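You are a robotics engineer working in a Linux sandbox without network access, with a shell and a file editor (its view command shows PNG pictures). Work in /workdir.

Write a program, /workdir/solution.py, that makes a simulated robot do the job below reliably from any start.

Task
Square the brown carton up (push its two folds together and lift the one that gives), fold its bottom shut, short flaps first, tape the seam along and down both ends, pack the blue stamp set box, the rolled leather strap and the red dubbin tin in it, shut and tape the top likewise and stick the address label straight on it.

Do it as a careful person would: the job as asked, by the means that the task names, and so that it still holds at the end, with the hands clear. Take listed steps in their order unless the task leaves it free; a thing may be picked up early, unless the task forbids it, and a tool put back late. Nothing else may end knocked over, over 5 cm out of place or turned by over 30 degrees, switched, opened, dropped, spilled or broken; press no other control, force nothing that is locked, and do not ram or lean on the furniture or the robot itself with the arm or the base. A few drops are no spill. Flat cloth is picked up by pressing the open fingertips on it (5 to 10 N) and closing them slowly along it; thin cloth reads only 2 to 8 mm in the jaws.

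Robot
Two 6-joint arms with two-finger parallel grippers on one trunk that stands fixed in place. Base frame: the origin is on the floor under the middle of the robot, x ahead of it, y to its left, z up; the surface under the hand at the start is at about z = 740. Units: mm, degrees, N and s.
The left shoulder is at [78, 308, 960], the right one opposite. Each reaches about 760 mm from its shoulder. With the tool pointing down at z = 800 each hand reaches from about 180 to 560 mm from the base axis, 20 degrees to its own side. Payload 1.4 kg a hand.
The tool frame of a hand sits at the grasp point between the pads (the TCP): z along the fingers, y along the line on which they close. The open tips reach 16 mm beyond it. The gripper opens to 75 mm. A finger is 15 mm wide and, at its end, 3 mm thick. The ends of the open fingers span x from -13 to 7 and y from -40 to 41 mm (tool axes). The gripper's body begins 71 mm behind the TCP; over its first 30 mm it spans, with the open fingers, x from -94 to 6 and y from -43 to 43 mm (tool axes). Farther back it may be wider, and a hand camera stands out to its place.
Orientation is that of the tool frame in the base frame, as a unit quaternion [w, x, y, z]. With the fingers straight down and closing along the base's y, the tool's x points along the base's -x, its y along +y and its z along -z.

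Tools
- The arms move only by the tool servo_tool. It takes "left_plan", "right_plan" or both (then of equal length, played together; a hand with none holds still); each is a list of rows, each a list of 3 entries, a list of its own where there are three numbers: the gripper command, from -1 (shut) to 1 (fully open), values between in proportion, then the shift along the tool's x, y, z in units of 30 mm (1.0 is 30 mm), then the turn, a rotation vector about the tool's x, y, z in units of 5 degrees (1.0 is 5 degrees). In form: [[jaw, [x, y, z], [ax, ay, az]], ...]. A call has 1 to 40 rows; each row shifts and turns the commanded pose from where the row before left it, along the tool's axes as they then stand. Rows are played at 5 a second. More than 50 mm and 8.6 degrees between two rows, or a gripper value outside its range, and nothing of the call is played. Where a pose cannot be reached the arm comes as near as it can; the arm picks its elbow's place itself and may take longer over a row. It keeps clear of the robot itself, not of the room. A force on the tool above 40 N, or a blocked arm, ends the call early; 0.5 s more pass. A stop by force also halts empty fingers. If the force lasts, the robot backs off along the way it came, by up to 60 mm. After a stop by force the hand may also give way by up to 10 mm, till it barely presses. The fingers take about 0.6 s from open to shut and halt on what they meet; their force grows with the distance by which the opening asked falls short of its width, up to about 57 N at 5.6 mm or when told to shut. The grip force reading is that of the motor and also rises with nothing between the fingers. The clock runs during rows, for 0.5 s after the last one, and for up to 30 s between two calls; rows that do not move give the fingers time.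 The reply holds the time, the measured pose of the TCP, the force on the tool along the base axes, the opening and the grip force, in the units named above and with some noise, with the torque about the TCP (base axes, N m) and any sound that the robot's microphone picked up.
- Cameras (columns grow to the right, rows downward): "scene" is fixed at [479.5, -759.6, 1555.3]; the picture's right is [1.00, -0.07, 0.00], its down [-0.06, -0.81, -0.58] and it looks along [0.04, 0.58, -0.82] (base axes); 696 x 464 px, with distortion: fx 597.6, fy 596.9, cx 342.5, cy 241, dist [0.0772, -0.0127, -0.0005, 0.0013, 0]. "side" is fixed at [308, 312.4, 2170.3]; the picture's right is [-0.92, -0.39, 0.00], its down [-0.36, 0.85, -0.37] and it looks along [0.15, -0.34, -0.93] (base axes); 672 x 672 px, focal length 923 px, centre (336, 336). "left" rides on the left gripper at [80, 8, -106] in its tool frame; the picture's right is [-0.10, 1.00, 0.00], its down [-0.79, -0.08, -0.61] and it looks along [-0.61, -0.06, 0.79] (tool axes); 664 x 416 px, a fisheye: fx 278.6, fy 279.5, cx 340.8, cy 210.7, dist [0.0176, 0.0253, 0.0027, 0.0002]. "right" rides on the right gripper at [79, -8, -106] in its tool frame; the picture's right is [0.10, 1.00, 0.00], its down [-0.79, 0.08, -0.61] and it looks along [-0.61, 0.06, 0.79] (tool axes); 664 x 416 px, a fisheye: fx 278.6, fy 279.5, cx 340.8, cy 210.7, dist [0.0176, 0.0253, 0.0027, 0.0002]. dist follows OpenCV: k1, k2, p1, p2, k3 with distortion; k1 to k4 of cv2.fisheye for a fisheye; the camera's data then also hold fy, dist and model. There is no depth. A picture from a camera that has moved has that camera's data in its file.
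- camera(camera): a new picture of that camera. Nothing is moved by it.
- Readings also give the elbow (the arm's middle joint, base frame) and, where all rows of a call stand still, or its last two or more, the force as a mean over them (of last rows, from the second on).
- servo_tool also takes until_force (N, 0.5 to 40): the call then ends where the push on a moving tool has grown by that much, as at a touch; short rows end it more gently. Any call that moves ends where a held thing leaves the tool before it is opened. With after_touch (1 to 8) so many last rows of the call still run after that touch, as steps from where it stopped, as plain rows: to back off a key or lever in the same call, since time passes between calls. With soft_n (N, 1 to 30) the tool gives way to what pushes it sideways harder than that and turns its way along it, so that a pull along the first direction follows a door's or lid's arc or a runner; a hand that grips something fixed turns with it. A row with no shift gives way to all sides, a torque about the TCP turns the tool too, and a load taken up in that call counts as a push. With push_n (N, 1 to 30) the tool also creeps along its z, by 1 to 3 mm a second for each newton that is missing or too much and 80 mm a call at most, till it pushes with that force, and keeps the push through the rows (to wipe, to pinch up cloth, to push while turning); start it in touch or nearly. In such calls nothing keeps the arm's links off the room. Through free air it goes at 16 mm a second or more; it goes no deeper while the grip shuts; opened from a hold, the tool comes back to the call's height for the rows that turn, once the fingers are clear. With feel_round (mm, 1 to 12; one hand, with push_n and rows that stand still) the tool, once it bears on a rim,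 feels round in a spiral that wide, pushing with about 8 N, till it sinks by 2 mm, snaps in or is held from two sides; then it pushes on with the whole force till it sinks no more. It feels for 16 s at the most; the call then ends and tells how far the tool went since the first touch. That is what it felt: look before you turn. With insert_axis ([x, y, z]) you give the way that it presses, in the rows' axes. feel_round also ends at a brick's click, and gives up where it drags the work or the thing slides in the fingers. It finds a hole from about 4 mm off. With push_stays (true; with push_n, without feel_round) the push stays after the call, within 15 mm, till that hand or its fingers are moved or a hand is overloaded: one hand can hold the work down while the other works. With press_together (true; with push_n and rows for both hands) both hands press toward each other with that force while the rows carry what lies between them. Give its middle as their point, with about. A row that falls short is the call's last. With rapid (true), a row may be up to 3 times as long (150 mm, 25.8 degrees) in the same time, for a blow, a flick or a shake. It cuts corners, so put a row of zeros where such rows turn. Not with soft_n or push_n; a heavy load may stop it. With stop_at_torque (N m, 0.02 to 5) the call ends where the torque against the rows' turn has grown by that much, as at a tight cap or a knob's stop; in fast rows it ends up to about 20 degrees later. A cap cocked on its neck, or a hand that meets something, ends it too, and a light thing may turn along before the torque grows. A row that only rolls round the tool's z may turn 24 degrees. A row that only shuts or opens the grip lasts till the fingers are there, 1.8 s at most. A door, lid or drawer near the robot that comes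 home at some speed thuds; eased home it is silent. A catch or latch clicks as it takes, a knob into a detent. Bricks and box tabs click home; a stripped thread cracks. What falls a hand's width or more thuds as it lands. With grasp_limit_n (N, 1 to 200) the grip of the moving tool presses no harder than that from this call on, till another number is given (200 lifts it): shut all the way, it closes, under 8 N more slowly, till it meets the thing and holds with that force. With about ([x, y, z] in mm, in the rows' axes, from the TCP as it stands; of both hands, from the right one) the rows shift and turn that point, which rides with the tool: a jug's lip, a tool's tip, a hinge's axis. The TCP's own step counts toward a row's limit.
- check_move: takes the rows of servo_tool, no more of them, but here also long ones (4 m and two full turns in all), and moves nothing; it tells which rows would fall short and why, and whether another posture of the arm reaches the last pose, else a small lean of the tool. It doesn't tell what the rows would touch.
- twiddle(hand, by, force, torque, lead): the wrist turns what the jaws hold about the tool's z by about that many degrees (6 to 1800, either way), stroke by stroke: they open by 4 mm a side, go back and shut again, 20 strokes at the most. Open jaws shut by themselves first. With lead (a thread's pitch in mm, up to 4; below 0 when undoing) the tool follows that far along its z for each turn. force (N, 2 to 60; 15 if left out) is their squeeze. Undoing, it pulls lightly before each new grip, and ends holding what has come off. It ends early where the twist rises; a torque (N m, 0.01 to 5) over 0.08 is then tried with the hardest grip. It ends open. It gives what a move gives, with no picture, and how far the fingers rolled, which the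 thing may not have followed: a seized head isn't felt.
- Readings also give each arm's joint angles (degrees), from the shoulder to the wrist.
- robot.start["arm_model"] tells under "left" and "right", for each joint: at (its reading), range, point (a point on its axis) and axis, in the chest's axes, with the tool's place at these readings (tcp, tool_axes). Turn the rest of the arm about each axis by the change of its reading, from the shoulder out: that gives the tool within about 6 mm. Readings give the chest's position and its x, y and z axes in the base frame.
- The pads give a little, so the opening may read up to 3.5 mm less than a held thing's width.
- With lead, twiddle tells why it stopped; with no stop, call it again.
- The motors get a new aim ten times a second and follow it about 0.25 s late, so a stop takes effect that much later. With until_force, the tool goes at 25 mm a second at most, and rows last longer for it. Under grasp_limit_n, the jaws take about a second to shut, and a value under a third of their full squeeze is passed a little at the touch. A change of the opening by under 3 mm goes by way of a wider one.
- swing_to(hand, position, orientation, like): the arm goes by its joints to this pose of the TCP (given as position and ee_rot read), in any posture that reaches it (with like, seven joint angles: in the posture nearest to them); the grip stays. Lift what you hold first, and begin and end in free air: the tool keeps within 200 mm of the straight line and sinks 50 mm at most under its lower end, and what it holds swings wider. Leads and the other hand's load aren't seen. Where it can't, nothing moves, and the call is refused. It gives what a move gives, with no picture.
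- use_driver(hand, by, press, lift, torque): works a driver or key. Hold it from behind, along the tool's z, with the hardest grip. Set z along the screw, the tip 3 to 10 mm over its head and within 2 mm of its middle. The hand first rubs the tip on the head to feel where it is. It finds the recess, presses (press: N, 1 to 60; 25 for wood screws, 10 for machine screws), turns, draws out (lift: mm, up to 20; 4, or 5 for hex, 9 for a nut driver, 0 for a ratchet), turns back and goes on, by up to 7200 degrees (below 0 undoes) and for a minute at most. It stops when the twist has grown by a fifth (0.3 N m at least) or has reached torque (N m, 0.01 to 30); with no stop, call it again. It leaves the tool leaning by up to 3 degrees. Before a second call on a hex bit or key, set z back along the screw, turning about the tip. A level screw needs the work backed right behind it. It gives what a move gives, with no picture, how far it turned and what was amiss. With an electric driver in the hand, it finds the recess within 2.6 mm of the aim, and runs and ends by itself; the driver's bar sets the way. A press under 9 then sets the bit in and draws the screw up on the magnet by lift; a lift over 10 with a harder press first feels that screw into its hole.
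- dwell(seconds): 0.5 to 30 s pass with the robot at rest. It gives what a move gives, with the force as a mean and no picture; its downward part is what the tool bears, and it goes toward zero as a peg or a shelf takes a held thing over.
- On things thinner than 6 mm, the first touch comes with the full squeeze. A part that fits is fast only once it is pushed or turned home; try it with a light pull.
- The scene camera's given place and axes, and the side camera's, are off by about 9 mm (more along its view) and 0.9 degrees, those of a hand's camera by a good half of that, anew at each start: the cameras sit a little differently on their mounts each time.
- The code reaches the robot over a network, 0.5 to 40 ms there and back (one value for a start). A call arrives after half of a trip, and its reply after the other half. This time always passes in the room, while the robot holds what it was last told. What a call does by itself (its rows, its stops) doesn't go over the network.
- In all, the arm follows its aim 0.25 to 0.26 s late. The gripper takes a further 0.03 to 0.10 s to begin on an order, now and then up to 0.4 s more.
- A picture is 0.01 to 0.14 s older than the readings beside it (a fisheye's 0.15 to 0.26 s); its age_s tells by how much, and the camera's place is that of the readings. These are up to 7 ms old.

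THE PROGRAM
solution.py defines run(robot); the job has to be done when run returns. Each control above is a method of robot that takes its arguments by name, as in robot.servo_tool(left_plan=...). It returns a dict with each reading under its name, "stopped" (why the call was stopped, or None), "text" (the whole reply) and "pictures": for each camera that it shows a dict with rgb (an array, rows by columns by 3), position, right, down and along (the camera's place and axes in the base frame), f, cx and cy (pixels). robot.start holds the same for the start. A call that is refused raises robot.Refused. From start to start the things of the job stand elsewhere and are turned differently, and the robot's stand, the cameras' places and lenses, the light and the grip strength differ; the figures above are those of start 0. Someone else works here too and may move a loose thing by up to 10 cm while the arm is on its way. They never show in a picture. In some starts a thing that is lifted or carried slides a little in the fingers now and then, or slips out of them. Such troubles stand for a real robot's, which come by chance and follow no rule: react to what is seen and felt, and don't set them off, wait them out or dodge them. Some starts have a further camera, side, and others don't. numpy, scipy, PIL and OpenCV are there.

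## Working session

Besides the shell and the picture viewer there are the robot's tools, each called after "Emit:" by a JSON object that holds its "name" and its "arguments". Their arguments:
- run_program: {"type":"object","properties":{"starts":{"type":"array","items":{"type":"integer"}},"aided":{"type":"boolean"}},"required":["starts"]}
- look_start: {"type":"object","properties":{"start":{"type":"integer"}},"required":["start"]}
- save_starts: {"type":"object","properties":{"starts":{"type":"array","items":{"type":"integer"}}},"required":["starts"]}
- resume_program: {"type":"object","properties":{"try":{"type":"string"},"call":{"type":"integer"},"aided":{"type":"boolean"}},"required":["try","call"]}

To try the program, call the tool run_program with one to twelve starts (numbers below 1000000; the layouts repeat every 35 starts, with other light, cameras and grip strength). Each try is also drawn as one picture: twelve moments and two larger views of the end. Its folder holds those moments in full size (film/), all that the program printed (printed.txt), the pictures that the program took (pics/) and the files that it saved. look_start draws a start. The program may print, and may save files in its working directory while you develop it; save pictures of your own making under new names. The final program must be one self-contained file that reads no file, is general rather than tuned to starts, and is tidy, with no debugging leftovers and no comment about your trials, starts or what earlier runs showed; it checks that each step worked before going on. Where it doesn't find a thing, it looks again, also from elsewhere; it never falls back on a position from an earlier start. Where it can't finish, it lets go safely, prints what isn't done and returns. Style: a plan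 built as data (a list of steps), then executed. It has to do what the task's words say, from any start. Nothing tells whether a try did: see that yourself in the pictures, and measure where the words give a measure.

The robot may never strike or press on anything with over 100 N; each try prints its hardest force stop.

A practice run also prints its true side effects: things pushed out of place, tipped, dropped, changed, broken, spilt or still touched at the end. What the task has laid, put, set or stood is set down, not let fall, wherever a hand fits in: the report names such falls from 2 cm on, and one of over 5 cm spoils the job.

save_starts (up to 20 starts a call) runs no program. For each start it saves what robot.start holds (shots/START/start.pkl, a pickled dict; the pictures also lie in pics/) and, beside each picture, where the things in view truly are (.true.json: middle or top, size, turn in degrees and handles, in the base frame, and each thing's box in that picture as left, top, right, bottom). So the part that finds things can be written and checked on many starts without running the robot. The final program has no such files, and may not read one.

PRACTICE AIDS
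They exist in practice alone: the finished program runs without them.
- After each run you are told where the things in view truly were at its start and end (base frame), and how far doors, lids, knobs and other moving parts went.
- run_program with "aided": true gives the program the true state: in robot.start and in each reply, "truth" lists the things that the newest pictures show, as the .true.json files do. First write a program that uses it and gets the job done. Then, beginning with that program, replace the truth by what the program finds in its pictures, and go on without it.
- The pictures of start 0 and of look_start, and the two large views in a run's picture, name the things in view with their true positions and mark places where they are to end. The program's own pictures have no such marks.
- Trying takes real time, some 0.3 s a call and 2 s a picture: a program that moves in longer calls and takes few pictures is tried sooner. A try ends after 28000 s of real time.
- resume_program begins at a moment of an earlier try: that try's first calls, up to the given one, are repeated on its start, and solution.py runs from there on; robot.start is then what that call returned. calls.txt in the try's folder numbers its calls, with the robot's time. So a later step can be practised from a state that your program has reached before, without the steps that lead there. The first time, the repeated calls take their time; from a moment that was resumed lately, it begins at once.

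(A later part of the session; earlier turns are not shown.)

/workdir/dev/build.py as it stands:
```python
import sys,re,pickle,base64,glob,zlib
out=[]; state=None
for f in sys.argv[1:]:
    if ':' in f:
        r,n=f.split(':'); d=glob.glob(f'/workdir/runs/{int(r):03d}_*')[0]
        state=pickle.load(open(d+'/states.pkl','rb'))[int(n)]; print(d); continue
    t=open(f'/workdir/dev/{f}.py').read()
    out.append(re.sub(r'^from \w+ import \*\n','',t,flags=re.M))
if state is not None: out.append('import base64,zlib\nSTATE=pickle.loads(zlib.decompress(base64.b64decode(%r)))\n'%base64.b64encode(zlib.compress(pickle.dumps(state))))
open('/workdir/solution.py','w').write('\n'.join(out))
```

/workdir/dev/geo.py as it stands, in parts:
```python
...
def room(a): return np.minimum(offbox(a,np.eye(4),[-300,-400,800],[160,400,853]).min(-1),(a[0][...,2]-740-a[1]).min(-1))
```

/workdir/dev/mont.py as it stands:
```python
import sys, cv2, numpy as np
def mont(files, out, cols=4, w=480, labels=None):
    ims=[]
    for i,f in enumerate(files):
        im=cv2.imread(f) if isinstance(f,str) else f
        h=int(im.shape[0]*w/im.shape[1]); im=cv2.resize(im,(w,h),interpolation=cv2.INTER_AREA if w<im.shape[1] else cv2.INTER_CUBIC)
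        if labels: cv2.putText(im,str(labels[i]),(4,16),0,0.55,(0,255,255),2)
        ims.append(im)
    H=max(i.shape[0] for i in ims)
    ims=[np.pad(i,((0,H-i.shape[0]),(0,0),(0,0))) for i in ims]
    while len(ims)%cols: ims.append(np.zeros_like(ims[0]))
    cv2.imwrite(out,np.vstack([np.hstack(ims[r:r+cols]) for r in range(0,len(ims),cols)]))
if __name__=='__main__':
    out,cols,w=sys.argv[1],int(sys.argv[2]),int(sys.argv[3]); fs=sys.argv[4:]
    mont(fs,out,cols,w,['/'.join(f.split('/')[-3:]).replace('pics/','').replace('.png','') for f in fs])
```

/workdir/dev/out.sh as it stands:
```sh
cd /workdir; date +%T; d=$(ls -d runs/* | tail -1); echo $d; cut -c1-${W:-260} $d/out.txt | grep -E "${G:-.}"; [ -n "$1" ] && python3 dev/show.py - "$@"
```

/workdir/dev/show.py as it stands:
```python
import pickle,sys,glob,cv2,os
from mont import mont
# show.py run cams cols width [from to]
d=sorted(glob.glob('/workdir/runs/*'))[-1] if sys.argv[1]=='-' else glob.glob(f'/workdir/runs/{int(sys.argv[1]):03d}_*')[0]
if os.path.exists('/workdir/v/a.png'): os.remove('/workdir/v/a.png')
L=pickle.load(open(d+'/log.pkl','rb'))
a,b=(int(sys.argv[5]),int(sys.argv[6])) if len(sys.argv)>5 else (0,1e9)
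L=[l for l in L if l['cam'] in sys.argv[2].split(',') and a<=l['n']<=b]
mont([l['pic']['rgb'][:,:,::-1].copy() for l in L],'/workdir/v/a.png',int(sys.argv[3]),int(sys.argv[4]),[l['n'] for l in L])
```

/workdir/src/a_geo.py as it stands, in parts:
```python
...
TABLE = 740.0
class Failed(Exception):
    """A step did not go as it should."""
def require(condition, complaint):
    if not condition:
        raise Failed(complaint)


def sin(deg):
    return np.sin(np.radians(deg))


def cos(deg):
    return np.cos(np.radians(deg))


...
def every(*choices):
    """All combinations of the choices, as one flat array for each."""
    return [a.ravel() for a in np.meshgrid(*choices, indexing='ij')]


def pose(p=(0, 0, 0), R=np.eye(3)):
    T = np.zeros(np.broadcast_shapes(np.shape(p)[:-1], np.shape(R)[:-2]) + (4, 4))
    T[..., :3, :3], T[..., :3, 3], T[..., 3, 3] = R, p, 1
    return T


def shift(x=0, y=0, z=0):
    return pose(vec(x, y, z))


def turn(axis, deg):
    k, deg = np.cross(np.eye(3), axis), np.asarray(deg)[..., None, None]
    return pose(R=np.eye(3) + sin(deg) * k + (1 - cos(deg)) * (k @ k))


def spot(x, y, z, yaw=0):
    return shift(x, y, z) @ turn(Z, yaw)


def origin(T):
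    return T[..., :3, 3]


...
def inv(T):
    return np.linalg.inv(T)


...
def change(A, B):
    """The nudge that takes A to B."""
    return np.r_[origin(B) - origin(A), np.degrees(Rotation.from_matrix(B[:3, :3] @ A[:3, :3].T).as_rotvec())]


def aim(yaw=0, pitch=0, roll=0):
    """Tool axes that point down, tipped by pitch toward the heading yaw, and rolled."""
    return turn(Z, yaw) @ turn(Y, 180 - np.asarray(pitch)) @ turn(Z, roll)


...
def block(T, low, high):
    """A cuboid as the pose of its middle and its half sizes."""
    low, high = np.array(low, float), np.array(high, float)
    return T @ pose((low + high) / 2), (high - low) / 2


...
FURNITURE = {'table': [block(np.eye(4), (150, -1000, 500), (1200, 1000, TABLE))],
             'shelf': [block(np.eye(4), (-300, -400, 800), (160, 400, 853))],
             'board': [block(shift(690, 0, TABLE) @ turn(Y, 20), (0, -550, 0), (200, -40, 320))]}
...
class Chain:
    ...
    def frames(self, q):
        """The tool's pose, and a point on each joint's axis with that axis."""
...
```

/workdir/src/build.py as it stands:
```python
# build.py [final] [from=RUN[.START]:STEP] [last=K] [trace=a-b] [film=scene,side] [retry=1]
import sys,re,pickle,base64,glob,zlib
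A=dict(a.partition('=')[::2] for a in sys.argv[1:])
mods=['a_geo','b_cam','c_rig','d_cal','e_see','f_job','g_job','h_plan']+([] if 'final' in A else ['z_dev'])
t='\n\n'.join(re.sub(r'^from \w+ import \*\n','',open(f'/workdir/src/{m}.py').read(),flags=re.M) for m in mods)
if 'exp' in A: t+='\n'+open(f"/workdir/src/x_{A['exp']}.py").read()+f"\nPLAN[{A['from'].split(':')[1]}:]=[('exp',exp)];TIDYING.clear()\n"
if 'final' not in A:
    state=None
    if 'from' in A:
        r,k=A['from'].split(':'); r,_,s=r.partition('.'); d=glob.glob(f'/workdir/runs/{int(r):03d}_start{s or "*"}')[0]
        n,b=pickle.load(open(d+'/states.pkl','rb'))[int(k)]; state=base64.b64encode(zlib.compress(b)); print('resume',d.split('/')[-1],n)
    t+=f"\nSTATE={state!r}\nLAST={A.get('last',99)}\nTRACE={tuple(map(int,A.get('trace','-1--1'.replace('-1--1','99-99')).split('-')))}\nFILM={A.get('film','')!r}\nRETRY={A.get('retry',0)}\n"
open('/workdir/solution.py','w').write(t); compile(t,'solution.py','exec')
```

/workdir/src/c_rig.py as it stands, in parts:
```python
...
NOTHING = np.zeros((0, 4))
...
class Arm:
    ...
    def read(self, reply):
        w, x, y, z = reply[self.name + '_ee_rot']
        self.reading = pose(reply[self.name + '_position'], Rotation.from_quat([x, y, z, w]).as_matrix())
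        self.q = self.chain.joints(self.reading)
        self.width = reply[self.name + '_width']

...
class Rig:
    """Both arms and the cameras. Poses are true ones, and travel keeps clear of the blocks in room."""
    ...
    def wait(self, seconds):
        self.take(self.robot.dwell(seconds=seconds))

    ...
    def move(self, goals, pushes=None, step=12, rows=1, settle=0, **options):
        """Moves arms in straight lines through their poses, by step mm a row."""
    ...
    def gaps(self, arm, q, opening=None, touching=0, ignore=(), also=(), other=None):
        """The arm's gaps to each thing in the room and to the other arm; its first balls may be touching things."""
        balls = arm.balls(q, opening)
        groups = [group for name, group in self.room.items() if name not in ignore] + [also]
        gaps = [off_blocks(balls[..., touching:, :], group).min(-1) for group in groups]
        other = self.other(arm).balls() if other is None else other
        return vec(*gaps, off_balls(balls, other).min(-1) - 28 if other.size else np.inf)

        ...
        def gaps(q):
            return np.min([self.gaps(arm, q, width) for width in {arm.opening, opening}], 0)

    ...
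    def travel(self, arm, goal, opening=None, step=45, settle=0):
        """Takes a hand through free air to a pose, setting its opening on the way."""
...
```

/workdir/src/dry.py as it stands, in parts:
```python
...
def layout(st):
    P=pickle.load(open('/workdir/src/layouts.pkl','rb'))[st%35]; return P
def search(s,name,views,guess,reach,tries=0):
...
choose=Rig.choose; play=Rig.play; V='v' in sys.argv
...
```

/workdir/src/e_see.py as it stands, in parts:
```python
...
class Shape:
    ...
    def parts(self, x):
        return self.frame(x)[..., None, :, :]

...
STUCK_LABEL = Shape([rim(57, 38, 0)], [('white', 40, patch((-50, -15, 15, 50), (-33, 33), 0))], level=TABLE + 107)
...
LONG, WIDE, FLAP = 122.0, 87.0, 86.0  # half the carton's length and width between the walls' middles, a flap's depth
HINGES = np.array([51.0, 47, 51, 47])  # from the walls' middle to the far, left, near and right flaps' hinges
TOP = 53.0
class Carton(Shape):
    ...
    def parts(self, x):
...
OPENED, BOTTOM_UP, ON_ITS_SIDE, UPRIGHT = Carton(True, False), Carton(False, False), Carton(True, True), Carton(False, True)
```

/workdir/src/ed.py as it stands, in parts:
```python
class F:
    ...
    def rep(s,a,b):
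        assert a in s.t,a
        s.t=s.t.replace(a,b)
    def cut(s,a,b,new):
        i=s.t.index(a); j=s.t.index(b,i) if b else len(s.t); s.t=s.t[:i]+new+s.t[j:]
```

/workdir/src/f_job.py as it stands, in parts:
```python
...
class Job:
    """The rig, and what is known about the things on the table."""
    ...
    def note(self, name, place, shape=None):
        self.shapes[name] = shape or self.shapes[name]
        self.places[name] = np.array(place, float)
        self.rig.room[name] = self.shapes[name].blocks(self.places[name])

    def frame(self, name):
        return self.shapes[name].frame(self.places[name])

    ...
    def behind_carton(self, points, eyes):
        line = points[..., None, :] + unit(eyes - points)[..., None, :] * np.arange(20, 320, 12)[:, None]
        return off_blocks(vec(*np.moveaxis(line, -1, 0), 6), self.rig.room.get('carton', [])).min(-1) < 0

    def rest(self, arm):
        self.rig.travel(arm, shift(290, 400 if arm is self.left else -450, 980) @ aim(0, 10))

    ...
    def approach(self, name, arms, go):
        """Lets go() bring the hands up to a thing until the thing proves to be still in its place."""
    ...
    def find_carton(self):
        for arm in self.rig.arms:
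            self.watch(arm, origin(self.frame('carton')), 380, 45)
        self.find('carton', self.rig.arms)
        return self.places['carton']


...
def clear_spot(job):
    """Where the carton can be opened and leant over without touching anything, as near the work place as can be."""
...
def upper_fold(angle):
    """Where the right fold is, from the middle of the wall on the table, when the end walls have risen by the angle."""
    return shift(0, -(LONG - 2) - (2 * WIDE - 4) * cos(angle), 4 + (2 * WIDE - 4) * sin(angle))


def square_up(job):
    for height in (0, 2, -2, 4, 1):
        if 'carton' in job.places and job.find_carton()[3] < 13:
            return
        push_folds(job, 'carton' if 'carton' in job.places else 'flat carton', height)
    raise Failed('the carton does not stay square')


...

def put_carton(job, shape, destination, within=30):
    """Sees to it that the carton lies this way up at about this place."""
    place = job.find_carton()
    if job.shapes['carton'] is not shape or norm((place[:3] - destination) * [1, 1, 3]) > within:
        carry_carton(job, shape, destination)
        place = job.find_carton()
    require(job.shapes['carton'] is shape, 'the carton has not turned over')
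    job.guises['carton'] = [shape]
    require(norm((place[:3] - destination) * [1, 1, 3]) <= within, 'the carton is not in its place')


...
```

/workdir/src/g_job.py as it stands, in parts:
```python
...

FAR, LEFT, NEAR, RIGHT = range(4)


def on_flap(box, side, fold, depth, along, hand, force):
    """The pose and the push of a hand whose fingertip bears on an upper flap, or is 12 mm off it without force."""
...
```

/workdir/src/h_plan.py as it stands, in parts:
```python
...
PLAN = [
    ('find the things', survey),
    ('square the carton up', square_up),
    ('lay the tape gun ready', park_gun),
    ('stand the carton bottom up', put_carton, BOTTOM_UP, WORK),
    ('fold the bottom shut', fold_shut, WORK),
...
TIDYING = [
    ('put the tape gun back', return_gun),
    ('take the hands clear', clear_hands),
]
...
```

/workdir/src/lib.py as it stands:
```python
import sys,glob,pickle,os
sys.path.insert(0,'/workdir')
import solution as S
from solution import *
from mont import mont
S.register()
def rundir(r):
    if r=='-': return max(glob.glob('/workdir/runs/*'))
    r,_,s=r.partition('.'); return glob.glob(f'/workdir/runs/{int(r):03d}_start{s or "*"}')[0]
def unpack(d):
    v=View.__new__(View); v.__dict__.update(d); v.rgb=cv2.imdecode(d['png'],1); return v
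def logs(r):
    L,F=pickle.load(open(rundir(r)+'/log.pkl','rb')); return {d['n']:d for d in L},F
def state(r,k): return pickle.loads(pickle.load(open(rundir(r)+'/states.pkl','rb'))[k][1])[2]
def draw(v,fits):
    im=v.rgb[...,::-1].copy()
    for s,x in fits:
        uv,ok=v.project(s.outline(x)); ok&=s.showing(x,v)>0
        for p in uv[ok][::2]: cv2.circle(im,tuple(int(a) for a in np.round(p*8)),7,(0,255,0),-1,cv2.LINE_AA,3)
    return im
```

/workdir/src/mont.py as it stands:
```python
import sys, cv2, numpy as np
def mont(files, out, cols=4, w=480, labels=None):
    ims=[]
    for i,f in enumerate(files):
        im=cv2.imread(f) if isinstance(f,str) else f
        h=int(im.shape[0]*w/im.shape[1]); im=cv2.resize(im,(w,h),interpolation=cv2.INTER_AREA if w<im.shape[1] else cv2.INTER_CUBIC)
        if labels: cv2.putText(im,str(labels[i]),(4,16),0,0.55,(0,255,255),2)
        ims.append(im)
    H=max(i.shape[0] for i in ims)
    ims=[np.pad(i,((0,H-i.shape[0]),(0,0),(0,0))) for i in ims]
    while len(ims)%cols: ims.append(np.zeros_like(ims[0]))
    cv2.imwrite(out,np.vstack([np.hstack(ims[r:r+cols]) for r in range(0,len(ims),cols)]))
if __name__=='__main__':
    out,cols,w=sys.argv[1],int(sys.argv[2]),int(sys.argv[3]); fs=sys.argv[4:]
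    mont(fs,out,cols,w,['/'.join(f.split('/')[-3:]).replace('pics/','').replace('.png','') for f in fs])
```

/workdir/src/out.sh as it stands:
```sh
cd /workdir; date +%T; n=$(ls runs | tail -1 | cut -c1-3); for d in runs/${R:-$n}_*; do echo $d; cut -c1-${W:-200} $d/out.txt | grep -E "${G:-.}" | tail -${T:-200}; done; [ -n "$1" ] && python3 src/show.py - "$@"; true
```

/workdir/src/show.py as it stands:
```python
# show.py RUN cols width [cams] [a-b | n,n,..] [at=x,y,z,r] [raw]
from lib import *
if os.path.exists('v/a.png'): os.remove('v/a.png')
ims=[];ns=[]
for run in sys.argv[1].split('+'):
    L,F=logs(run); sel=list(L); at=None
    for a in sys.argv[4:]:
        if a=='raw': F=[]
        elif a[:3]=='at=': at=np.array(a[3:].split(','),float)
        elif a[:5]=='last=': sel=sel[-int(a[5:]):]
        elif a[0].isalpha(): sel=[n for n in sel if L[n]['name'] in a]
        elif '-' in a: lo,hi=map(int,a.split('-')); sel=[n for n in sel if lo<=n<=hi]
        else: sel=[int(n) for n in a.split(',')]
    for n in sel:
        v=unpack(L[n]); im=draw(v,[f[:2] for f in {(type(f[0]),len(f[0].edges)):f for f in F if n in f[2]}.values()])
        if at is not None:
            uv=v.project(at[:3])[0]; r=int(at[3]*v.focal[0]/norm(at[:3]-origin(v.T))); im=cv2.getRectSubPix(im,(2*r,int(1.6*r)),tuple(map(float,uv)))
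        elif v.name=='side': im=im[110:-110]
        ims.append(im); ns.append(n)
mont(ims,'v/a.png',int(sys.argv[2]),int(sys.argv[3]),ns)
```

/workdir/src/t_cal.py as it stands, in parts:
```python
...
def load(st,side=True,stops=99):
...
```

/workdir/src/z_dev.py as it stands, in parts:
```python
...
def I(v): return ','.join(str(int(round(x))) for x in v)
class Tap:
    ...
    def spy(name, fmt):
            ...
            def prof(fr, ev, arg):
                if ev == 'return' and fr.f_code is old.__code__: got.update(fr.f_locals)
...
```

View /workdir/v/a.png

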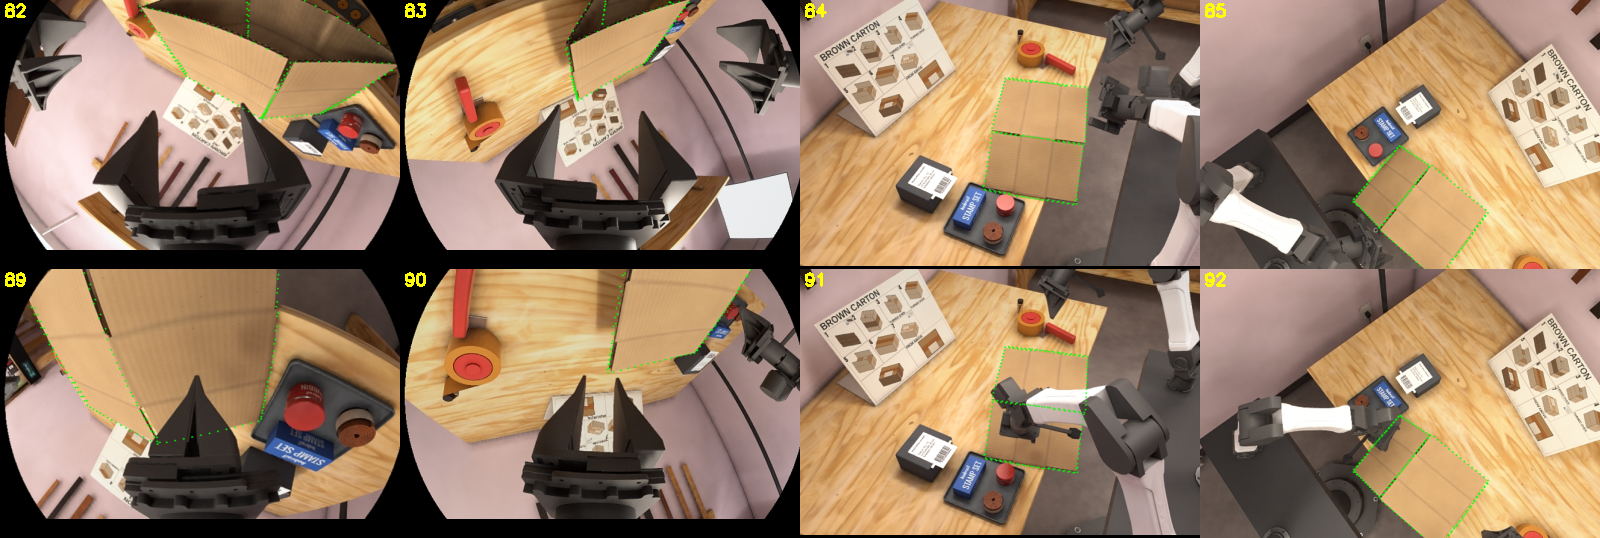

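```bash
cd /workdir/src && cat ed.py dry_extra.py dryall.sh && cat > /tmp/e.py <<'EOF'
import sys; sys.path.insert(0,'/workdir/src')
from ed import F
s=open('/workdir/src/f_job.py').read()
a=s.index('def square_up(job):'); b=s.index('def put_carton(')
new='''# The end walls' angle, the share of the way to the clear spot, the fingertips' gap to the folds and their height over them,
# the right hand's lean away from the carton, and how far its finger reaches down past the fold.
OPENING = np.array([(2, 0, 9, 90, 25, 0), (2, 0, 9, 14, 25, 0), (2, 0, 8, 1, 25, 0), (2, 0, -2, 0, 25, 0), (9, 0, -3, 0, 25, 0),
                    (25, 0, -3, 0, 22, 0), (42, 0, -3, 0, 15, 0), (60, 0, -3, 0, 6, 1), (70, 0, -3, 4, 0, 5), (80, .5, -3, 4, -5, 6),
                    (90, 1, -3, 4, -10, 7), (93, 1, -1, 4, -25, 11), *((angle, 1, 0, 4, -38, 17) for angle in (95, 108, 122, 136))])


def square_up(job):
    for height, force in ((0, 22), (1.5, 25), (-1.5, 25), (3, 28), (0, 28)):
        if 'carton' in job.places and job.find_carton()[3] < 13:
            return
        push_folds(job, 'carton' if 'carton' in job.places else 'flat carton', height, force)
    raise Failed('the carton does not stay square')


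def opening_paths(job, name, height):
    """Each hand's way and opening. A flat fold gives only if it is pushed right between its layers, so one fingertip
    pushes while the other slides on the table and sets the height. As the right fold rises, the finger rolls over it."""
    rig, (angle, share, gap, lift, lean, depth) = job.rig, OPENING.T
    start = job.places[name][:3].copy()
    if name == 'carton':
        start[:2], ajar = origin(OPENED.parts(job.places[name])[NEAR])[:2], 90 - job.places[name][3]
        if ajar > 8:
            angle, lean, depth = np.maximum(angle, ajar), np.minimum(lean, 6), np.maximum(depth, 12)
    x, y, yaw = (start + np.outer(share, clear_spot(job) - start)).T
    more, pitch, twist = (a[:, None] for a in every((0, -7, 7), (12, 22, 32, 42), (0, 15, 30, -15, -30)))
    cost = (np.abs(more) + pitch + np.maximum(twist, -3 * twist))[:, 0] / 4
    hands = {job.left: (-1, shift(0, LONG - 2 + gap, 4 + lift), np.full(len(gap), 37), 0, 4),
             job.right: (1, shift(0, -gap, height + lift) @ upper_fold(angle), lean, depth, 10 + height)}
    ways, openings = {}, {}
    for arm, (side, fold, lean, depth, level) in hands.items():
        spans = np.maximum(level / sin(lean[0] + more), 6)
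        paths = (spot(x, y, TABLE, yaw) @ fold @ turn(X, side * (lean + more)) @ shift(0, -0.3 * depth, -depth)
                 @ aim(-side * twist, pitch) @ shift(-5, -side * spans / 2, -16))
        best = rig.choose(arm, paths, cost, opening=spans.mean() - 6, touching=4, ignore=[name], other=NOTHING)
        ways[arm], openings[arm] = paths[best], spans[best, 0] - 6
    return ways, openings


def push_folds(job, name, height, force):
    """Pushes the folds together, and lifts the right one if it gives."""
    rig, left, right = job.rig, job.left, job.right

    def come():
        ways, openings = opening_paths(job, name, height)
        for arm in rig.arms:
            rig.travel(arm, ways[arm][0], openings[arm])

    def go(part, push, left_down, right_down, step):
        """Tells by how much the hands are too far apart: they are held back unless the fold gives."""
        pushes = {left: -0.7 * push * along - left_down * Z, right: push * along - right_down * Z}
        rig.move({arm: path[part] for arm, path in ways.items()}, pushes, step=step)
        return (change(left.goal, left.here) - change(right.goal, right.here))[:3] @ along
    job.approach(name, rig.arms, come)
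    ways, openings = opening_paths(job, name, height)
    along = job.frame(name)[:3, 1]
    rig.move({arm: path[1] for arm, path in ways.items()}, step=25, settle=1, openings=openings)
    rig.move({arm: path[2] for arm, path in ways.items()}, step=6, settle=1)
    apart = [go(*part) for part in ((3, 5, 4, 4, 3), (3, force, 9, 1, 4), (4, force, 9, 0, 4), (4, 7, 6, 0, 4), (slice(5, 7), 7, 6, 0, 8))]
    if min(apart) < -25 or apart[-1] > apart[1] + 12:
        go(slice(5, 2, -1), 2, 4, 0, 8)
        go(slice(2, None, -1), 0, 0, 0, 15)
        return
    go(7, 4, 4, 0, 8)
    go(slice(8, 13), 3, 0, 2, 10)
    del rig.room[name]
    job.note('carton', np.r_[clear_spot(job), np.zeros(5)], OPENED)
    job.guises['carton'] = [OPENED]
    lean_over(job, ways[right][12:])


def lean_over(job, arc):
    """Bearing on the upper fold, bends the end walls well past upright, so that they spring back to square."""
    rig, left, right = job.rig, job.left, job.right
    along = job.frame('carton')[:3, 1]
    rig.move({}, {right: 2.5 * along - 7 * Z})
    rig.move({left: [pose(30 * along + 25 * Z) @ left.goal, pose(170 * along + 100 * Z) @ left.goal]}, {left: 0 * Z}, step=30)
    job.rest(left)
    rig.move({right: arc[1:]}, step=10)
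    rig.wait(5)
    rig.move({right: arc[-2::-1]}, {right: -1 * Z}, step=14)
    rig.move({right: pose(25 * Z - 45 * along) @ arc[0]}, {right: 0 * Z})


'''
s=s[:a]+new+s[b:]
open('/workdir/src/f_job.py','w').write(s)
with F('g_job') as f: f.rep("FAR, LEFT, NEAR, RIGHT = range(4)\n\n\n","\n")
with F('e_see') as f: f.rep("HINGES = np.array([51.0","FAR, LEFT, NEAR, RIGHT = range(4)\nHINGES = np.array([51.0")
EOF
python3 /tmp/e.py; cd /workdir; grep -n "for k,(name" src/dry.py
```

```text
class F:
    def __init__(s,n): s.p=f'/workdir/src/{n}.py'
    def __enter__(s): s.t=open(s.p).read(); return s
    def __exit__(s,e,*a):
        if not e: open(s.p,'w').write(s.t)
    def rep(s,a,b):
        assert a in s.t,a
        s.t=s.t.replace(a,b)
    def cut(s,a,b,new):
        i=s.t.index(a); j=s.t.index(b,i) if b else len(s.t); s.t=s.t[:i]+new+s.t[j:]
S.check_gun=lambda job:None
HARD=HARD+('no place',)
jaws0=Rig.jaws
def jaws2(s,o,force=200): jaws0(s,{a:50 if force==20 else w for a,w in o.items()},force)
Rig.jaws=jaws2
S.is_packed=lambda job,name:(job.watch(job.right,apply(job.frame('carton'),(0,0,-15)),320,4),True)[1]
def bare(job):
    box=job.frame('carton')
    for arm,side in zip(job.rig.arms,(1,-1)): job.watch(arm,apply(box,(0,side*70,TOP)),300,50,side*box[:3,1])
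    return np.zeros(1)
S.bare_spots=bare
class Blank:
    colours={'white':0}
    def sample(s,*a): return np.zeros(1),1
S.study=lambda v:v; Rig.look=lambda s,*a,**k:[Blank()]; Job.match=lambda s,sh,v,g,*a:(1,g)
RND=np.random.default_rng(int(time.time()))
def cal(rig,views):
    for a in rig.arms: a.flaws=USUAL_FLAWS+RND.normal(size=22)*FLAW_SPREAD*0.8; a.goal=a.here
    return [99]
S.calibrate=cal
note0=Job.note
def note2(s,name,place,shape=None):
    who=[f.name for f in traceback.extract_stack()[-3:]]; place=np.array(place,float)
    if 'carry_carton' in who: place[:3]+=RND.normal(size=3)*(4,3,1.5)
    if 'folded' in who and place[4]==20: place[:3]+=RND.uniform(.3,1.1)*np.array((22,10,8) if s.shapes[name] is UPRIGHT else (14,-5,6))
    note0(s,name,place,shape)
Job.note=note2
cd /workdir; (python3 src/dry.py $(seq 0 17) > /tmp/o1 2>&1 & python3 src/dry.py $(seq 18 34) >/tmp/o2 2>&1; wait); cat /tmp/o1 /tmp/o2 | grep -vE "cpu [0-9]+$" | sed "s/'move:[0-9]*', 'play:[0-9]*', //; s/, 'req:[0-9]*'//; s/'//g" | cut -c1-170 | head -${1:-14}; cat /tmp/o1 /tmp/o2 | grep -c " ok "
54:        for k,(name,step,*args) in enumerate(PLAN+TIDYING):
```

```bash
cd /workdir/src && python3 - <<'EOF'
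from ed import F
with F('f_job') as f:
    f.rep("level / sin(lean[0] + more), 6)","level / sin(lean[0] + more) / cos(twist), 6)")
    f.rep("    job.rest(left)\n    rig.move({right: arc[1:]}","    rig.move({right: arc[1:]}")
with F('dry') as f:
    f.rep("enumerate(PLAN+TIDYING):","enumerate((PLAN+TIDYING)[:int(os.environ.get('N',99))]):")
EOF
cd ..; python3 src/build.py; N=2 python3 src/dry.py 3 12 v; N=2 sh src/dryall.sh 30
```

```text
0 find the things 34 {'slack': (11, 'r', 1055)}
    choose opening_paths left 25 of 60 ease 25
    choose opening_paths right 17 of 60 ease 25
    choose opening_paths left 25 of 60 ease 25
    choose opening_paths right 17 of 60 ease 25
1 square the carton up 76 {'slack': (24, 'r', 520), 'room': (34, 'l', 1138), 'arms': (62, 'r', 520)}
3 ok 76 s cpu 1
0 find the things 34 {'slack': (6, 'l', 1055)}
    choose opening_paths left 36 of 60 ease 25
    choose opening_paths right 15 of 60 ease 9
    choose opening_paths left 36 of 60 ease 25
    choose opening_paths right 15 of 60 ease 9
1 square the carton up 75 {'slack': (20, 'r', 520), 'room': (18, 'r', 1132)}
12 ok 75 s cpu 1
0 FAIL 1 Failed(the right hand has no room to work) [square_up:1092, push_folds:1134, approach:1037, come:1125, opening_paths:1115, choose:469]
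2 FAIL 1 Failed(the right hand has no room to work) [square_up:1092, push_folds:1134, approach:1037, come:1125, opening_paths:1115, choose:469] 0:slack(2, r, 1055)
26 FAIL 1 Failed(the right hand has no room to work) [square_up:1092, push_folds:1134, approach:1037, come:1125, opening_paths:1115, choose:469]
27 FAIL 1 Failed(the right hand has no room to work) [square_up:1092, push_folds:1134, approach:1037, come:1125, opening_paths:1115, choose:469]
29 FAIL 1 Failed(the right hand has no room to work) [square_up:1092, push_folds:1134, approach:1037, come:1125, opening_paths:1115, choose:469]
30
```

```bash
cd /workdir; N=2 python3 src/dry.py 0 2 26 27 29 v | grep -E "best|FAIL" | cut -c1-200; python3 -c "
import pickle;P=pickle.load(open('src/layouts.pkl','rb'))
for s in (0,2,26,27,29,12,3): print(s,[int(x) for x in P[s]['flat carton']],[int(x) for x in P[s]['tape gun']],[int(x) for x in P[s]['tray']])"; N=2 python3 src/dry.py $(seq 0 34) v | grep choose | uniq | awk '{printf "%s%s/%s ", substr($3,1,1),$4,$8}' | tr ' ' '\n' | awk 'NR%4==1||NR%4==2' | tr '\n' ' '
```

```text
    best 26 -1 slack 29,42,43,46,44,41,42,44,44,45,49,62,49,46,43,40 gap 68,2,-1,3,17,59,116,175,199,199,198,199,191,183,166,140 tape gun 
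0 FAIL 1 Failed('the right hand has no room to work') ['square_up:1092', 'push_folds:1134', 'approach:1037', 'come:1125', 'opening_paths:1115', 'choose:469', 'req:30']
    best 24 -3 slack 0,16,18,21,19,19,23,28,30,30,32,41,48,45,44,44 gap 68,-3,-3,0,11,56,111,167,196,198,196,198,187,179,162,135 tape gun 
2 FAIL 1 Failed('the right hand has no room to work') ['square_up:1092', 'push_folds:1134', 'approach:1037', 'come:1125', 'opening_paths:1115', 'choose:469', 'req:30'] 0:slack(2, 'r', 1055)
    best 37 -2 slack 48,43,42,42,42,43,47,53,49,52,54,40,29,24,19,16 gap 77,4,-2,3,18,65,120,156,162,169,168,154,136,128,111,85 tape gun 
26 FAIL 1 Failed('the right hand has no room to work') ['square_up:1092', 'push_folds:1134', 'approach:1037', 'come:1125', 'opening_paths:1115', 'choose:469', 'req:30']
    best 37 0 slack 53,47,47,46,46,46,46,47,49,50,48,41,35,35,31,26 gap 77,5,0,3,20,66,121,138,141,154,159,148,136,128,111,85 tape gun 
27 FAIL 1 Failed('the right hand has no room to work') ['square_up:1092', 'push_folds:1134', 'approach:1037', 'come:1125', 'opening_paths:1115', 'choose:469', 'req:30']
    best 37 -6 slack 51,56,56,59,59,61,67,72,70,66,56,47,41,40,36,31 gap 70,4,-6,2,16,64,118,169,176,178,174,154,136,128,111,85 tape gun 
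29 FAIL 1 Failed('the right hand has no room to work') ['square_up:1092', 'push_folds:1134', 'approach:1037', 'come:1125', 'opening_paths:1115', 'choose:469', 'req:30']
0 [484, -195, 4] [480, -610, -10] [419, 76, 4]
2 [387, -133, 20] [438, -509, -4] [323, 127, 1]
26 [469, -97, -5] [494, -445, -10] [419, 166, -4]
27 [431, -134, 2] [508, -475, -2] [364, 110, -6]
29 [537, -165, 9] [615, -560, 27] [460, 69, -2]
12 [434, -118, -16] [500, -475, -27] [370, 172, -3]
3 [524, -115, 5] [558, -538, -21] [483, 175, 0]
l30/20 1Failed('the/no l32/23 r37/14 l25/25 r17/25 l25/12 r0/24 l20/16 r16/8 l31/6 r5/25 l20/25 r31/25 l20/7 r5/24 l20/11 r25/25 l37/5 r30/19 l36/13 r5/25 l36/25 r15/9 l30/4 r37/6 l25/9 r37/0 l36/25 r25/25 l20/24 r37/21 l25/12 r15/9 l31/21 r25/21 l37/14 r0/25 l20/15 r10/25 l31/23 r20/19 l0/24 r0/25 l31/8 r36/0 l20/3 r25/25 l25/3 r16/24 l31/20 1Failed('the/no l20/14 r37/10 l20/3 1Failed('the/no l37/25 r0/25 l20/2 r30/19 l25/5 r25/15 l20/19 r17/25 l20/12 r37/10 
```

```bash
cd /workdir/src && python3 - <<'EOF'
from ed import F
with F('f_job') as f:
    f.rep("every((0, -7, 7), (12, 22, 32, 42), (0, 15, 30, -15, -30))","every((0, -7, 7, -12), (12, 22, 32, 42, 50), (0, 15, 30, -15, -30))")
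    f.rep("opening=spans.mean() - 6, touching=4,","opening=spans[0, 0] - 6, touching=4, graze=8,")
with F('c_rig') as f:
    f.rep("touching=0, ignore=(), also=(), other=None):","touching=0, graze=0, ignore=(), also=(), other=None):")
    f.rep("group).min(-1) for group in groups]","group).min(-1) + graze for group in groups]")
EOF
cd ..; python3 src/build.py; N=2 sh src/dryall.sh 30;  N=2 python3 src/dry.py $(seq 0 34) v | grep choose | awk 'NR%4==1||NR%4==2{k=$4; printf "%s%d%d%d/%s ", substr($3,1,1),k/25,(k%25)/5,k%5,$8}'; python3 src/build.py from=57.3:1 last=1 trace=1-1
```

```text
2 ok 78 s cpu 1 0:slack(2, r, 1055)
5 ok 76 s cpu 1 1:room(6, r, 1132)
14 ok 76 s cpu 1 1:room(3, r, 1132)
16 ok 75 s cpu 1 1:room(6, r, 1132)
17 ok 73 s cpu 1 1:room(6, r, 1132)
29 ok 74 s cpu 1 1:room(7, r, 1132)
35
l120/25 r310/9 l310/22 r042/25 l300/25 r103/1 l100/25 r031/25 l310/24 r000/25 l100/25 r041/24 l321/18 r100/25 l000/24 r121/25 l300/19 r100/25 l300/25 r100/25 l142/24 r020/24 l331/25 r100/25 l310/25 r330/19 l320/16 r342/23 l310/22 r141/12 l310/25 r010/25 l100/25 r041/25 l310/25 r041/25 l121/25 r010/24 l331/25 r000/25 l300/25 r020/25 l121/25 r100/25 l000/25 r000/25 l321/22 r000/5 l300/15 r100/25 l310/14 r030/25 l310/25 r142/11 l310/24 r132/9 l300/25 r142/24 l300/15 r342/12 l310/24 r000/25 l300/14 r300/24 l310/16 r110/25 l100/25 r300/22 l300/25 r142/25 resume 057_start3 49
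```

```bash
cd /workdir/src && python3 - <<'EOF'
from ed import F
with F('f_job') as f:
    f.rep("every((0, -7, 7, -12),","every((0, -6, 7),")
    f.rep("cost = (np.abs(more) + pitch + np.maximum(twist, -3 * twist))[:, 0] / 4","cost = (np.abs(more) * 1.5 + pitch / 3 + np.maximum(twist / 4, -twist))[:, 0]")
EOF
cd ..; python3 src/build.py; N=2 sh src/dryall.sh 30;  N=2 python3 src/dry.py $(seq 0 34) v | grep choose | awk 'NR%4==1||NR%4==2{k=$4; printf "%s%d%d%d/%s ", substr($3,1,1),k/25,(k%25)/5,k%5,$8}'; python3 src/build.py from=57.3:1 last=1 trace=1-1
```

```text
2 FAIL 1 Failed(the right hand has no room to work) [square_up:1092, push_folds:1134, approach:1037, come:1125, opening_paths:1115, choose:469] 0:slack(2, r, 1055)
5 ok 76 s cpu 1 1:room(6, r, 1132)
12 ok 75 s cpu 1 1:room(6, l, 1132)
13 ok 75 s cpu 1 1:room(6, r, 1132)
14 ok 76 s cpu 1 1:room(6, r, 1132)
16 ok 75 s cpu 1 1:room(6, r, 1132)
17 ok 73 s cpu 1 1:room(6, l, 1132)
18 ok 76 s cpu 1 1:room(7, l, 1138)
19 ok 75 s cpu 1 1:room(5, l, 1132)
27 ok 75 s cpu 1 1:room(3, l, 1138)
32 ok 74 s cpu 1 1:room(-3, l, 1138)
34
l021/23 r010/1 l010/17 r000/5 l000/14 1000/no l000/21 r031/25 l022/22 r000/25 l000/16 r041/24 l021/10 r000/22 l000/24 r021/25 l000/10 r010/25 l000/12 r010/25 l042/15 r020/24 l032/18 r000/22 l041/25 r020/13 l000/0 r041/14 l000/6 r041/10 l031/25 r010/25 l000/20 r041/25 l010/12 r041/25 l010/14 r010/24 l141/24 r000/25 l000/16 r020/25 l022/25 r011/25 l000/25 r000/25 l022/13 r000/5 l000/7 r000/22 l000/6 r030/25 l022/24 r022/3 l000/10 r021/0 l000/16 r042/22 l000/7 r042/6 l032/25 r000/25 l000/6 r010/18 l010/5 r000/16 l000/17 r030/23 l000/12 r042/23 resume 057_start3 49
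```

Emit:
{"name": "resume_program", "arguments": {"try": "057_start3", "call": 49, "aided": true}}

```text
start 3: the program ran to its end; ended at 125 s after 31 calls; force stops 0; side effects: none; picture: runs/058_start3/film.png
truly, at the start (base frame, mm): brown carton middle [524.0, -115.0, 742.0], turned -85.0 degrees; blue stamp set box middle [529.0, 175.0, 762.0], turned -90.0 degrees; brown carton inside top [479.0, -118.0, 828.0], turned -85.0 degrees; rolled leather strap middle [441.0, 218.0, 760.0], turned -90.0 degrees; red dubbin tin middle [441.0, 132.0, 764.0], turned -90.0 degrees; address label middle [645.0, 162.0, 815.0], turned -94.0 degrees; brown carton left bottom flap middle [431.0, -87.0, 749.0], turned to 0.0 degrees (shut 90.0, open 0.0); brown carton front bottom flap middle [430.0, -122.0, 742.0], turned to 0.0 degrees (shut 90.0, open 0.0); brown carton back bottom flap middle [444.0, -291.0, 752.0], turned to 0.0 degrees (shut 90.0, open 0.0); brown carton left wall middle [521.0, -80.0, 749.0], turned to 2.0 degrees (shut 90.0, open 0.0); brown carton back wall middle [537.0, -284.0, 752.0], turned to 178.0 degrees (shut 90.0, open 0.0); brown carton left top flap middle [611.0, -73.0, 749.0], turned to 0.0 degrees (shut 90.0, open 0.0); brown carton front top flap middle [617.0, -107.0, 742.0], turned to 0.0 degrees (shut 90.0, open 0.0); brown carton back top flap middle [631.0, -277.0, 752.0], turned to 0.0 degrees (shut 90.0, open 0.0); prize tray middle [483.0, 175.0, 746.0], turned -90.0 degrees
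truly, at the end (base frame, mm): brown carton middle [490.0, -217.0, 742.0], turned -70.0 degrees; blue stamp set box middle [529.0, 175.0, 762.0], turned -90.0 degrees; brown carton inside top [448.0, -233.0, 828.0], turned -70.0 degrees; rolled leather strap middle [441.0, 218.0, 760.0], turned -90.0 degrees; red dubbin tin middle [441.0, 132.0, 764.0], turned -90.0 degrees; address label middle [645.0, 162.0, 815.0], turned -94.0 degrees; brown carton back bottom flap middle [401.0, -248.0, 915.0], turned to 0.0 degrees (shut 90.0, open 0.0); brown carton left bottom flap middle [363.0, -133.0, 829.0], turned to 0.0 degrees (shut 90.0, open 0.0); brown carton left wall middle [447.0, -102.0, 829.0], turned to 90.5 degrees (shut 90.0, open 0.0); brown carton back wall middle [489.0, -216.0, 915.0], turned to 89.5 degrees (shut 90.0, open 0.0); brown carton right bottom flap middle [447.0, -362.0, 829.0], turned to -0.0 degrees (shut 90.0, open 0.0); brown carton front bottom flap middle [401.0, -250.0, 742.0], turned to 0.1 degrees (shut 90.0, open 0.0); brown carton right wall middle [531.0, -331.0, 829.0], turned to 90.5 degrees (shut 90.0, open 0.0); brown carton left top flap middle [532.0, -71.0, 829.0], turned to 0.0 degrees (shut 90.0, open 0.0); brown carton back top flap middle [577.0, -183.0, 915.0], turned to 0.0 degrees (shut 90.0, open 0.0); brown carton right top flap middle [616.0, -300.0, 829.0], turned to -0.0 degrees (shut 90.0, open 0.0)
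truly, parts that move: brown carton left bottom flap turns from 90 (shut) to 0 (open) degrees: 0 at the start, 0 to 0 on the way, 0 at the end; brown carton front bottom flap turns from 90 (shut) to 0 (open) degrees: 0 at the start, 0 to 0.1 on the way, 0.1 at the end; brown carton back bottom flap turns from 90 (shut) to 0 (open) degrees: 0 at the start, 0 to 0 on the way, 0 at the end; brown carton left wall turns from 90 (shut) to 0 (open) degrees: 2 at the start, 2 to 135 on the way, 90.5 at the end; brown carton back wall turns from 90 (shut) to 0 (open) degrees: 178 at the start, 45 to 178 on the way, 89.5 at the end; brown carton left top flap turns from 90 (shut) to 0 (open) degrees: 0 at the start, 0 to 0 on the way, 0 at the end; brown carton front top flap turns from 90 (shut) to 0 (open) degrees: 0 at the start, 0 to 1.1 on the way, 1.1 at the end; brown carton back top flap turns from 90 (shut) to 0 (open) degrees: 0 at the start, 0 to 0 on the way, 0 at the end
```

```bash
cd /workdir; T=45 sh src/out.sh
```

```text
00:05:43
runs/058_start3
  see 56 flat carton 520,-115,6 ev 60,76 
    57 push_fold l e-3,2,-1,0,1,0 F-1,1,1 w0/39 r e-5,3,-1,1,1,0 F1,-1,1 w18/0
    59 push_fold l e1,-1,0,0,0,0 F-2,0,2 w0/39 r e3,-2,1,0,-1,0 F0,1,1 w18/0
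    61 go l e1,-3,0,0,-1,0 F-3,2,3 w0/39 r e3,-2,1,-1,-1,0 F1,-6,6 w19/0
    62 go l e0,-2,-1,0,0,0 F0,15,12 w0/39 r e2,0,-1,-1,0,0 F3,-22,3 w16/0
    63 go l e0,-1,-1,0,0,0 F-3,18,12 w0/39 r e-1,0,-2,-1,0,0 F4,-24,1 w16/0
    64 go l e1,0,0,0,0,0 F1,7,9 w0/39 r e0,0,1,0,0,0 F-2,-9,0 w18/0
    65 go l e1,1,-1,1,0,1 F0,8,10 w0/39 r e5,7,7,1,-2,2 F3,-6,3 w18/0
    66 go l e1,2,-2,1,0,0 F-3,5,6 w0/40 r e5,6,5,2,-2,1 F2,-4,0 w18/0
    67 go l e-4,2,-4,1,1,0 F1,0,-4 w0/40 r e6,5,7,0,-2,1 F-1,-1,6 w18/0
    68 lean_over r e5,3,6,0,-2,1 F2,0,11 w18/0
    69 lean_over l e2,0,0,0,0,0 F1,0,-1 w0/39
    70 lean_over r e0,-3,2,-1,0,-1 F-1,-5,12 w17/0
    72 lean_over r e-2,0,0,0,0,0 F-1,0,0 w18/0
    73 lean_over r e0,0,2,0,0,0 F-1,0,-2 w18/0
    75 right hand row 7 (row 7: the arm would meet the robot's body; short by 12.0 mm and 2.0 degrees)
FAIL 75 Failed('the move was stopped: right hand out of reach, approached as far as the arm can') ['square_up:1090', 'find_carton:1045', 'watch:972', 'travel:520', 'play2:1782', 'play:406']
```

```bash
cd /workdir; tail -8 runs/058_start3/calls.txt | cut -c1-300; python3 src/show.py 58 4 400 last=4 raw; cd src; python3 - <<'EOF'
from lib import *
L,F=logs('58')
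job=state('57.3',1)
for n,d in list(L.items())[-4:-2]:
    q=d['posture'][0]; arm=job.left if d['name']=='left' else job.right
    T,at,_=arm.chain.frames(q); print(n,d['name'],q,origin(T),T[:3,2],at, origin(d['T']))
    print(job.rig.gaps(arm,q))
EOF
grep -h "robot's body" ../runs/*/out.txt | head
```

```text
73 120.1 s servo_tool
74 122.1 s servo_tool
75 124.0 s servo_tool
76 125.0 s dwell
77 125.1 s camera
78 125.1 s camera
79 125.1 s camera
80 125.1 s camera
77 left [-71.5  13.9  20.6   7.5  35.  -74.4] [ 271.3 -141.8  961.6] [ 0.7 -0.4 -0.5] [[  60.1  299.8  960. ]
 [  66.5  280.8  960. ]
 [  86.5  220.8 1216.3]
 [ 161.2   -2.9 1127.2]
 [ 178.6  -55.1 1077.7]
 [ 178.6  -55.1 1077.7]] [ 135.4 -122.1  960.5]
[182.2  91.1 446.7 198.  381.  381.8 282.  339.5 283.4 337.7   inf 163.9]
78 right [ -2.3 -54.6  59.5  31.8  11.  -12.9] [ 280.7 -287.   974.4] [ 0.8  0.2 -0.6] [[  59.9 -300.2  960. ]
 [  79.8 -301.   960. ]
 [-135.3 -292.4 1112.9]
 [ 113.8 -302.4 1151.7]
 [ 173.1 -304.7 1107.5]
 [ 173.1 -304.7 1107.5]] [ 140.2 -326.8  970.4]
[207.3  94.  443.5 231.7 263.6 497.7 407.5 462.5 415.7 492.6   inf 180.4]
  !! [('left hand out of reach, approached as far as the arm can', "row 12 (row 12: the arm would meet the robot's body; short by 7.0 mm and 1.0 degrees)")]
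  !! [('left hand out of reach, approached as far as the arm can', "row 1 (row 1: the arm would meet the robot's body; short by 7.0 mm and 1.0 degrees)")]
    75 right hand row 7 (row 7: the arm would meet the robot's body; short by 12.0 mm and 2.0 degrees)
```

View /workdir/v/a.png

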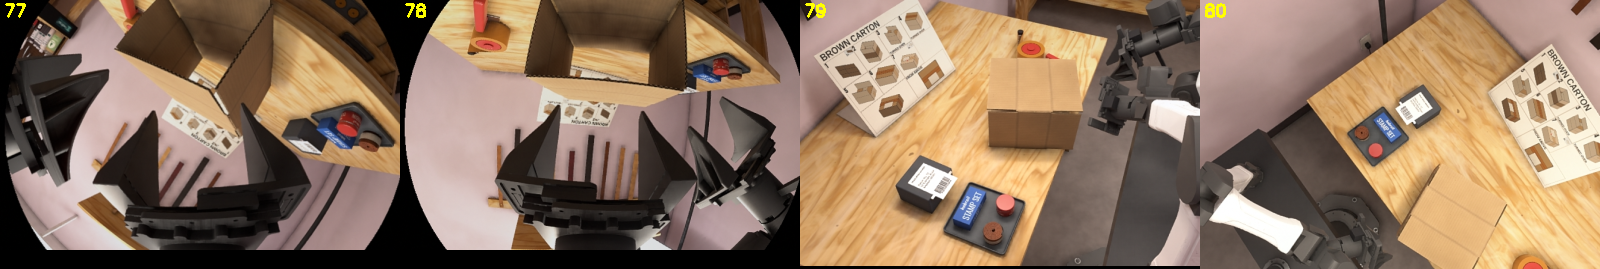

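```bash
cd /workdir/src && python3 - <<'EOF'
from ed import F
with F('a_geo') as f:
    f.rep("""             'board':""","""             'shoulders': [block(shift(y=y), (0, -60, 853), (122, 60, 1005)) for y in (300, -300)],
             'board':""")
with F('f_job') as f:
    f.rep("every((0, -6, 7),","every((0, -6, 7, -11),")
    f.rep("shift(0, LONG - 2 + gap, 4 + lift)","shift(0, LONG - 2 + gap, 4 + lift - (depth > 0) * lift / 2)")
with F('z_dev') as f:
    f.cut("            def prof(fr","        globals()[name] = new","""            try: return old(*a)
            finally: pass
""")
    f.cut("    def spy(name, fmt):","    Rig.look, Job.search","")
with F('build') as f:
    f.rep("    state=None\n","""    state=None
    for before,what in (("    return seen & ~taped","'tape',I(seen),I(taped)"),("    return (shows & ~job.behind","'packed',view.n,int(shows.sum()),int((shows & ~job.behind_carton(points, origin(view.T))).sum())"),
        ("    require(sureness > 0.42, 'the label is not","'label',round(float(sureness),2),I(change(np.eye(4),inv(field)@STUCK_LABEL.frame(place)))")):
        if before in t: t=t.replace(before,f"    print('  spy',{what})\\n"+before)
        else: print('no spy',before)
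""")
EOF
cd ..
python3 src/build.py; sh src/dryall.sh 40
```

```text
  spy label 1.0 0,0,1,0,0,0
0 ok 635 s cpu 14 7:room(2, r, 1215)
  spy label 1.0 0,0,1,0,0,0
1 ok 701 s cpu 17 7:room(2, r, 1215)
2 FAIL 1 Failed(the right hand has no room to work) [square_up:1093, push_folds:1135, approach:1038, come:1126, opening_paths:1116, choose:470] 0:slack(2, r, 1056)
  spy label 1.0 0,0,1,0,0,0
3 ok 705 s cpu 14 7:room(2, r, 1215)
  spy label 1.0 0,0,1,0,0,0
  spy label 1.0 0,0,1,0,0,0
5 ok 698 s cpu 16 1:room(6, r, 1133) 7:room(2, r, 1215)
  spy label 1.0 0,0,1,0,0,0
6 ok 656 s cpu 16 5:arms(6, r, 521)
  spy label 1.0 0,0,1,0,0,0
7 ok 671 s cpu 14 5:arms(6, r, 521) 6:room(3, r, 1215) 7:room(1, r, 1215)
  spy label 1.0 0,0,1,0,0,0
  spy label 1.0 0,0,1,0,0,0
9 ok 633 s cpu 16 5:arms(7, r, 521)
  spy label 1.0 0,0,1,0,0,0
  spy label 1.0 0,0,1,0,0,0
  spy label 1.0 0,0,1,0,0,0
12 ok 690 s cpu 15 1:room(6, l, 1133) 5:arms(2, r, 521) 6:room(3, r, 1215) 7:room(1, r, 1215)
  spy label 1.0 0,0,1,0,0,0
13 ok 657 s cpu 13 1:room(6, r, 1133) 5:arms(6, r, 521)
  spy label 1.0 0,0,1,0,0,0
14 ok 636 s cpu 15 1:room(6, l, 1133)
  spy label 1.0 0,0,1,0,0,0
15 ok 654 s cpu 14 7:room(2, r, 1215)
  spy label 1.0 0,0,1,0,0,0
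16 ok 638 s cpu 11 1:room(6, r, 1133) 7:room(2, r, 1215)
  spy label 1.0 0,0,1,0,0,0
17 ok 612 s cpu 13 1:room(6, l, 1133) 7:room(1, r, 1215)
  spy label 1.0 0,0,1,0,0,0
18 ok 637 s cpu 13 1:room(7, l, 1139) 7:room(2, r, 1215)
19 FAIL 8 Failed(the left hand has no room to work) [pack:1572, hand_over:1550, pick:1498, approach:1038, <lambda>:1498, way_in:1497, choose:470] 1:room(5, l, 1133) 7:roo
  spy label 1.0 0,0,1,0,0,0
  spy label 1.0 0,0,1,0,0,0
  spy label 1.0 0,0,1,0,0,0
22 ok 635 s cpu 13 7:room(2, r, 1215)
  spy label 1.0 0,0,1,0,0,0
  spy label 1.0 0,0,1,0,0,0
33
```

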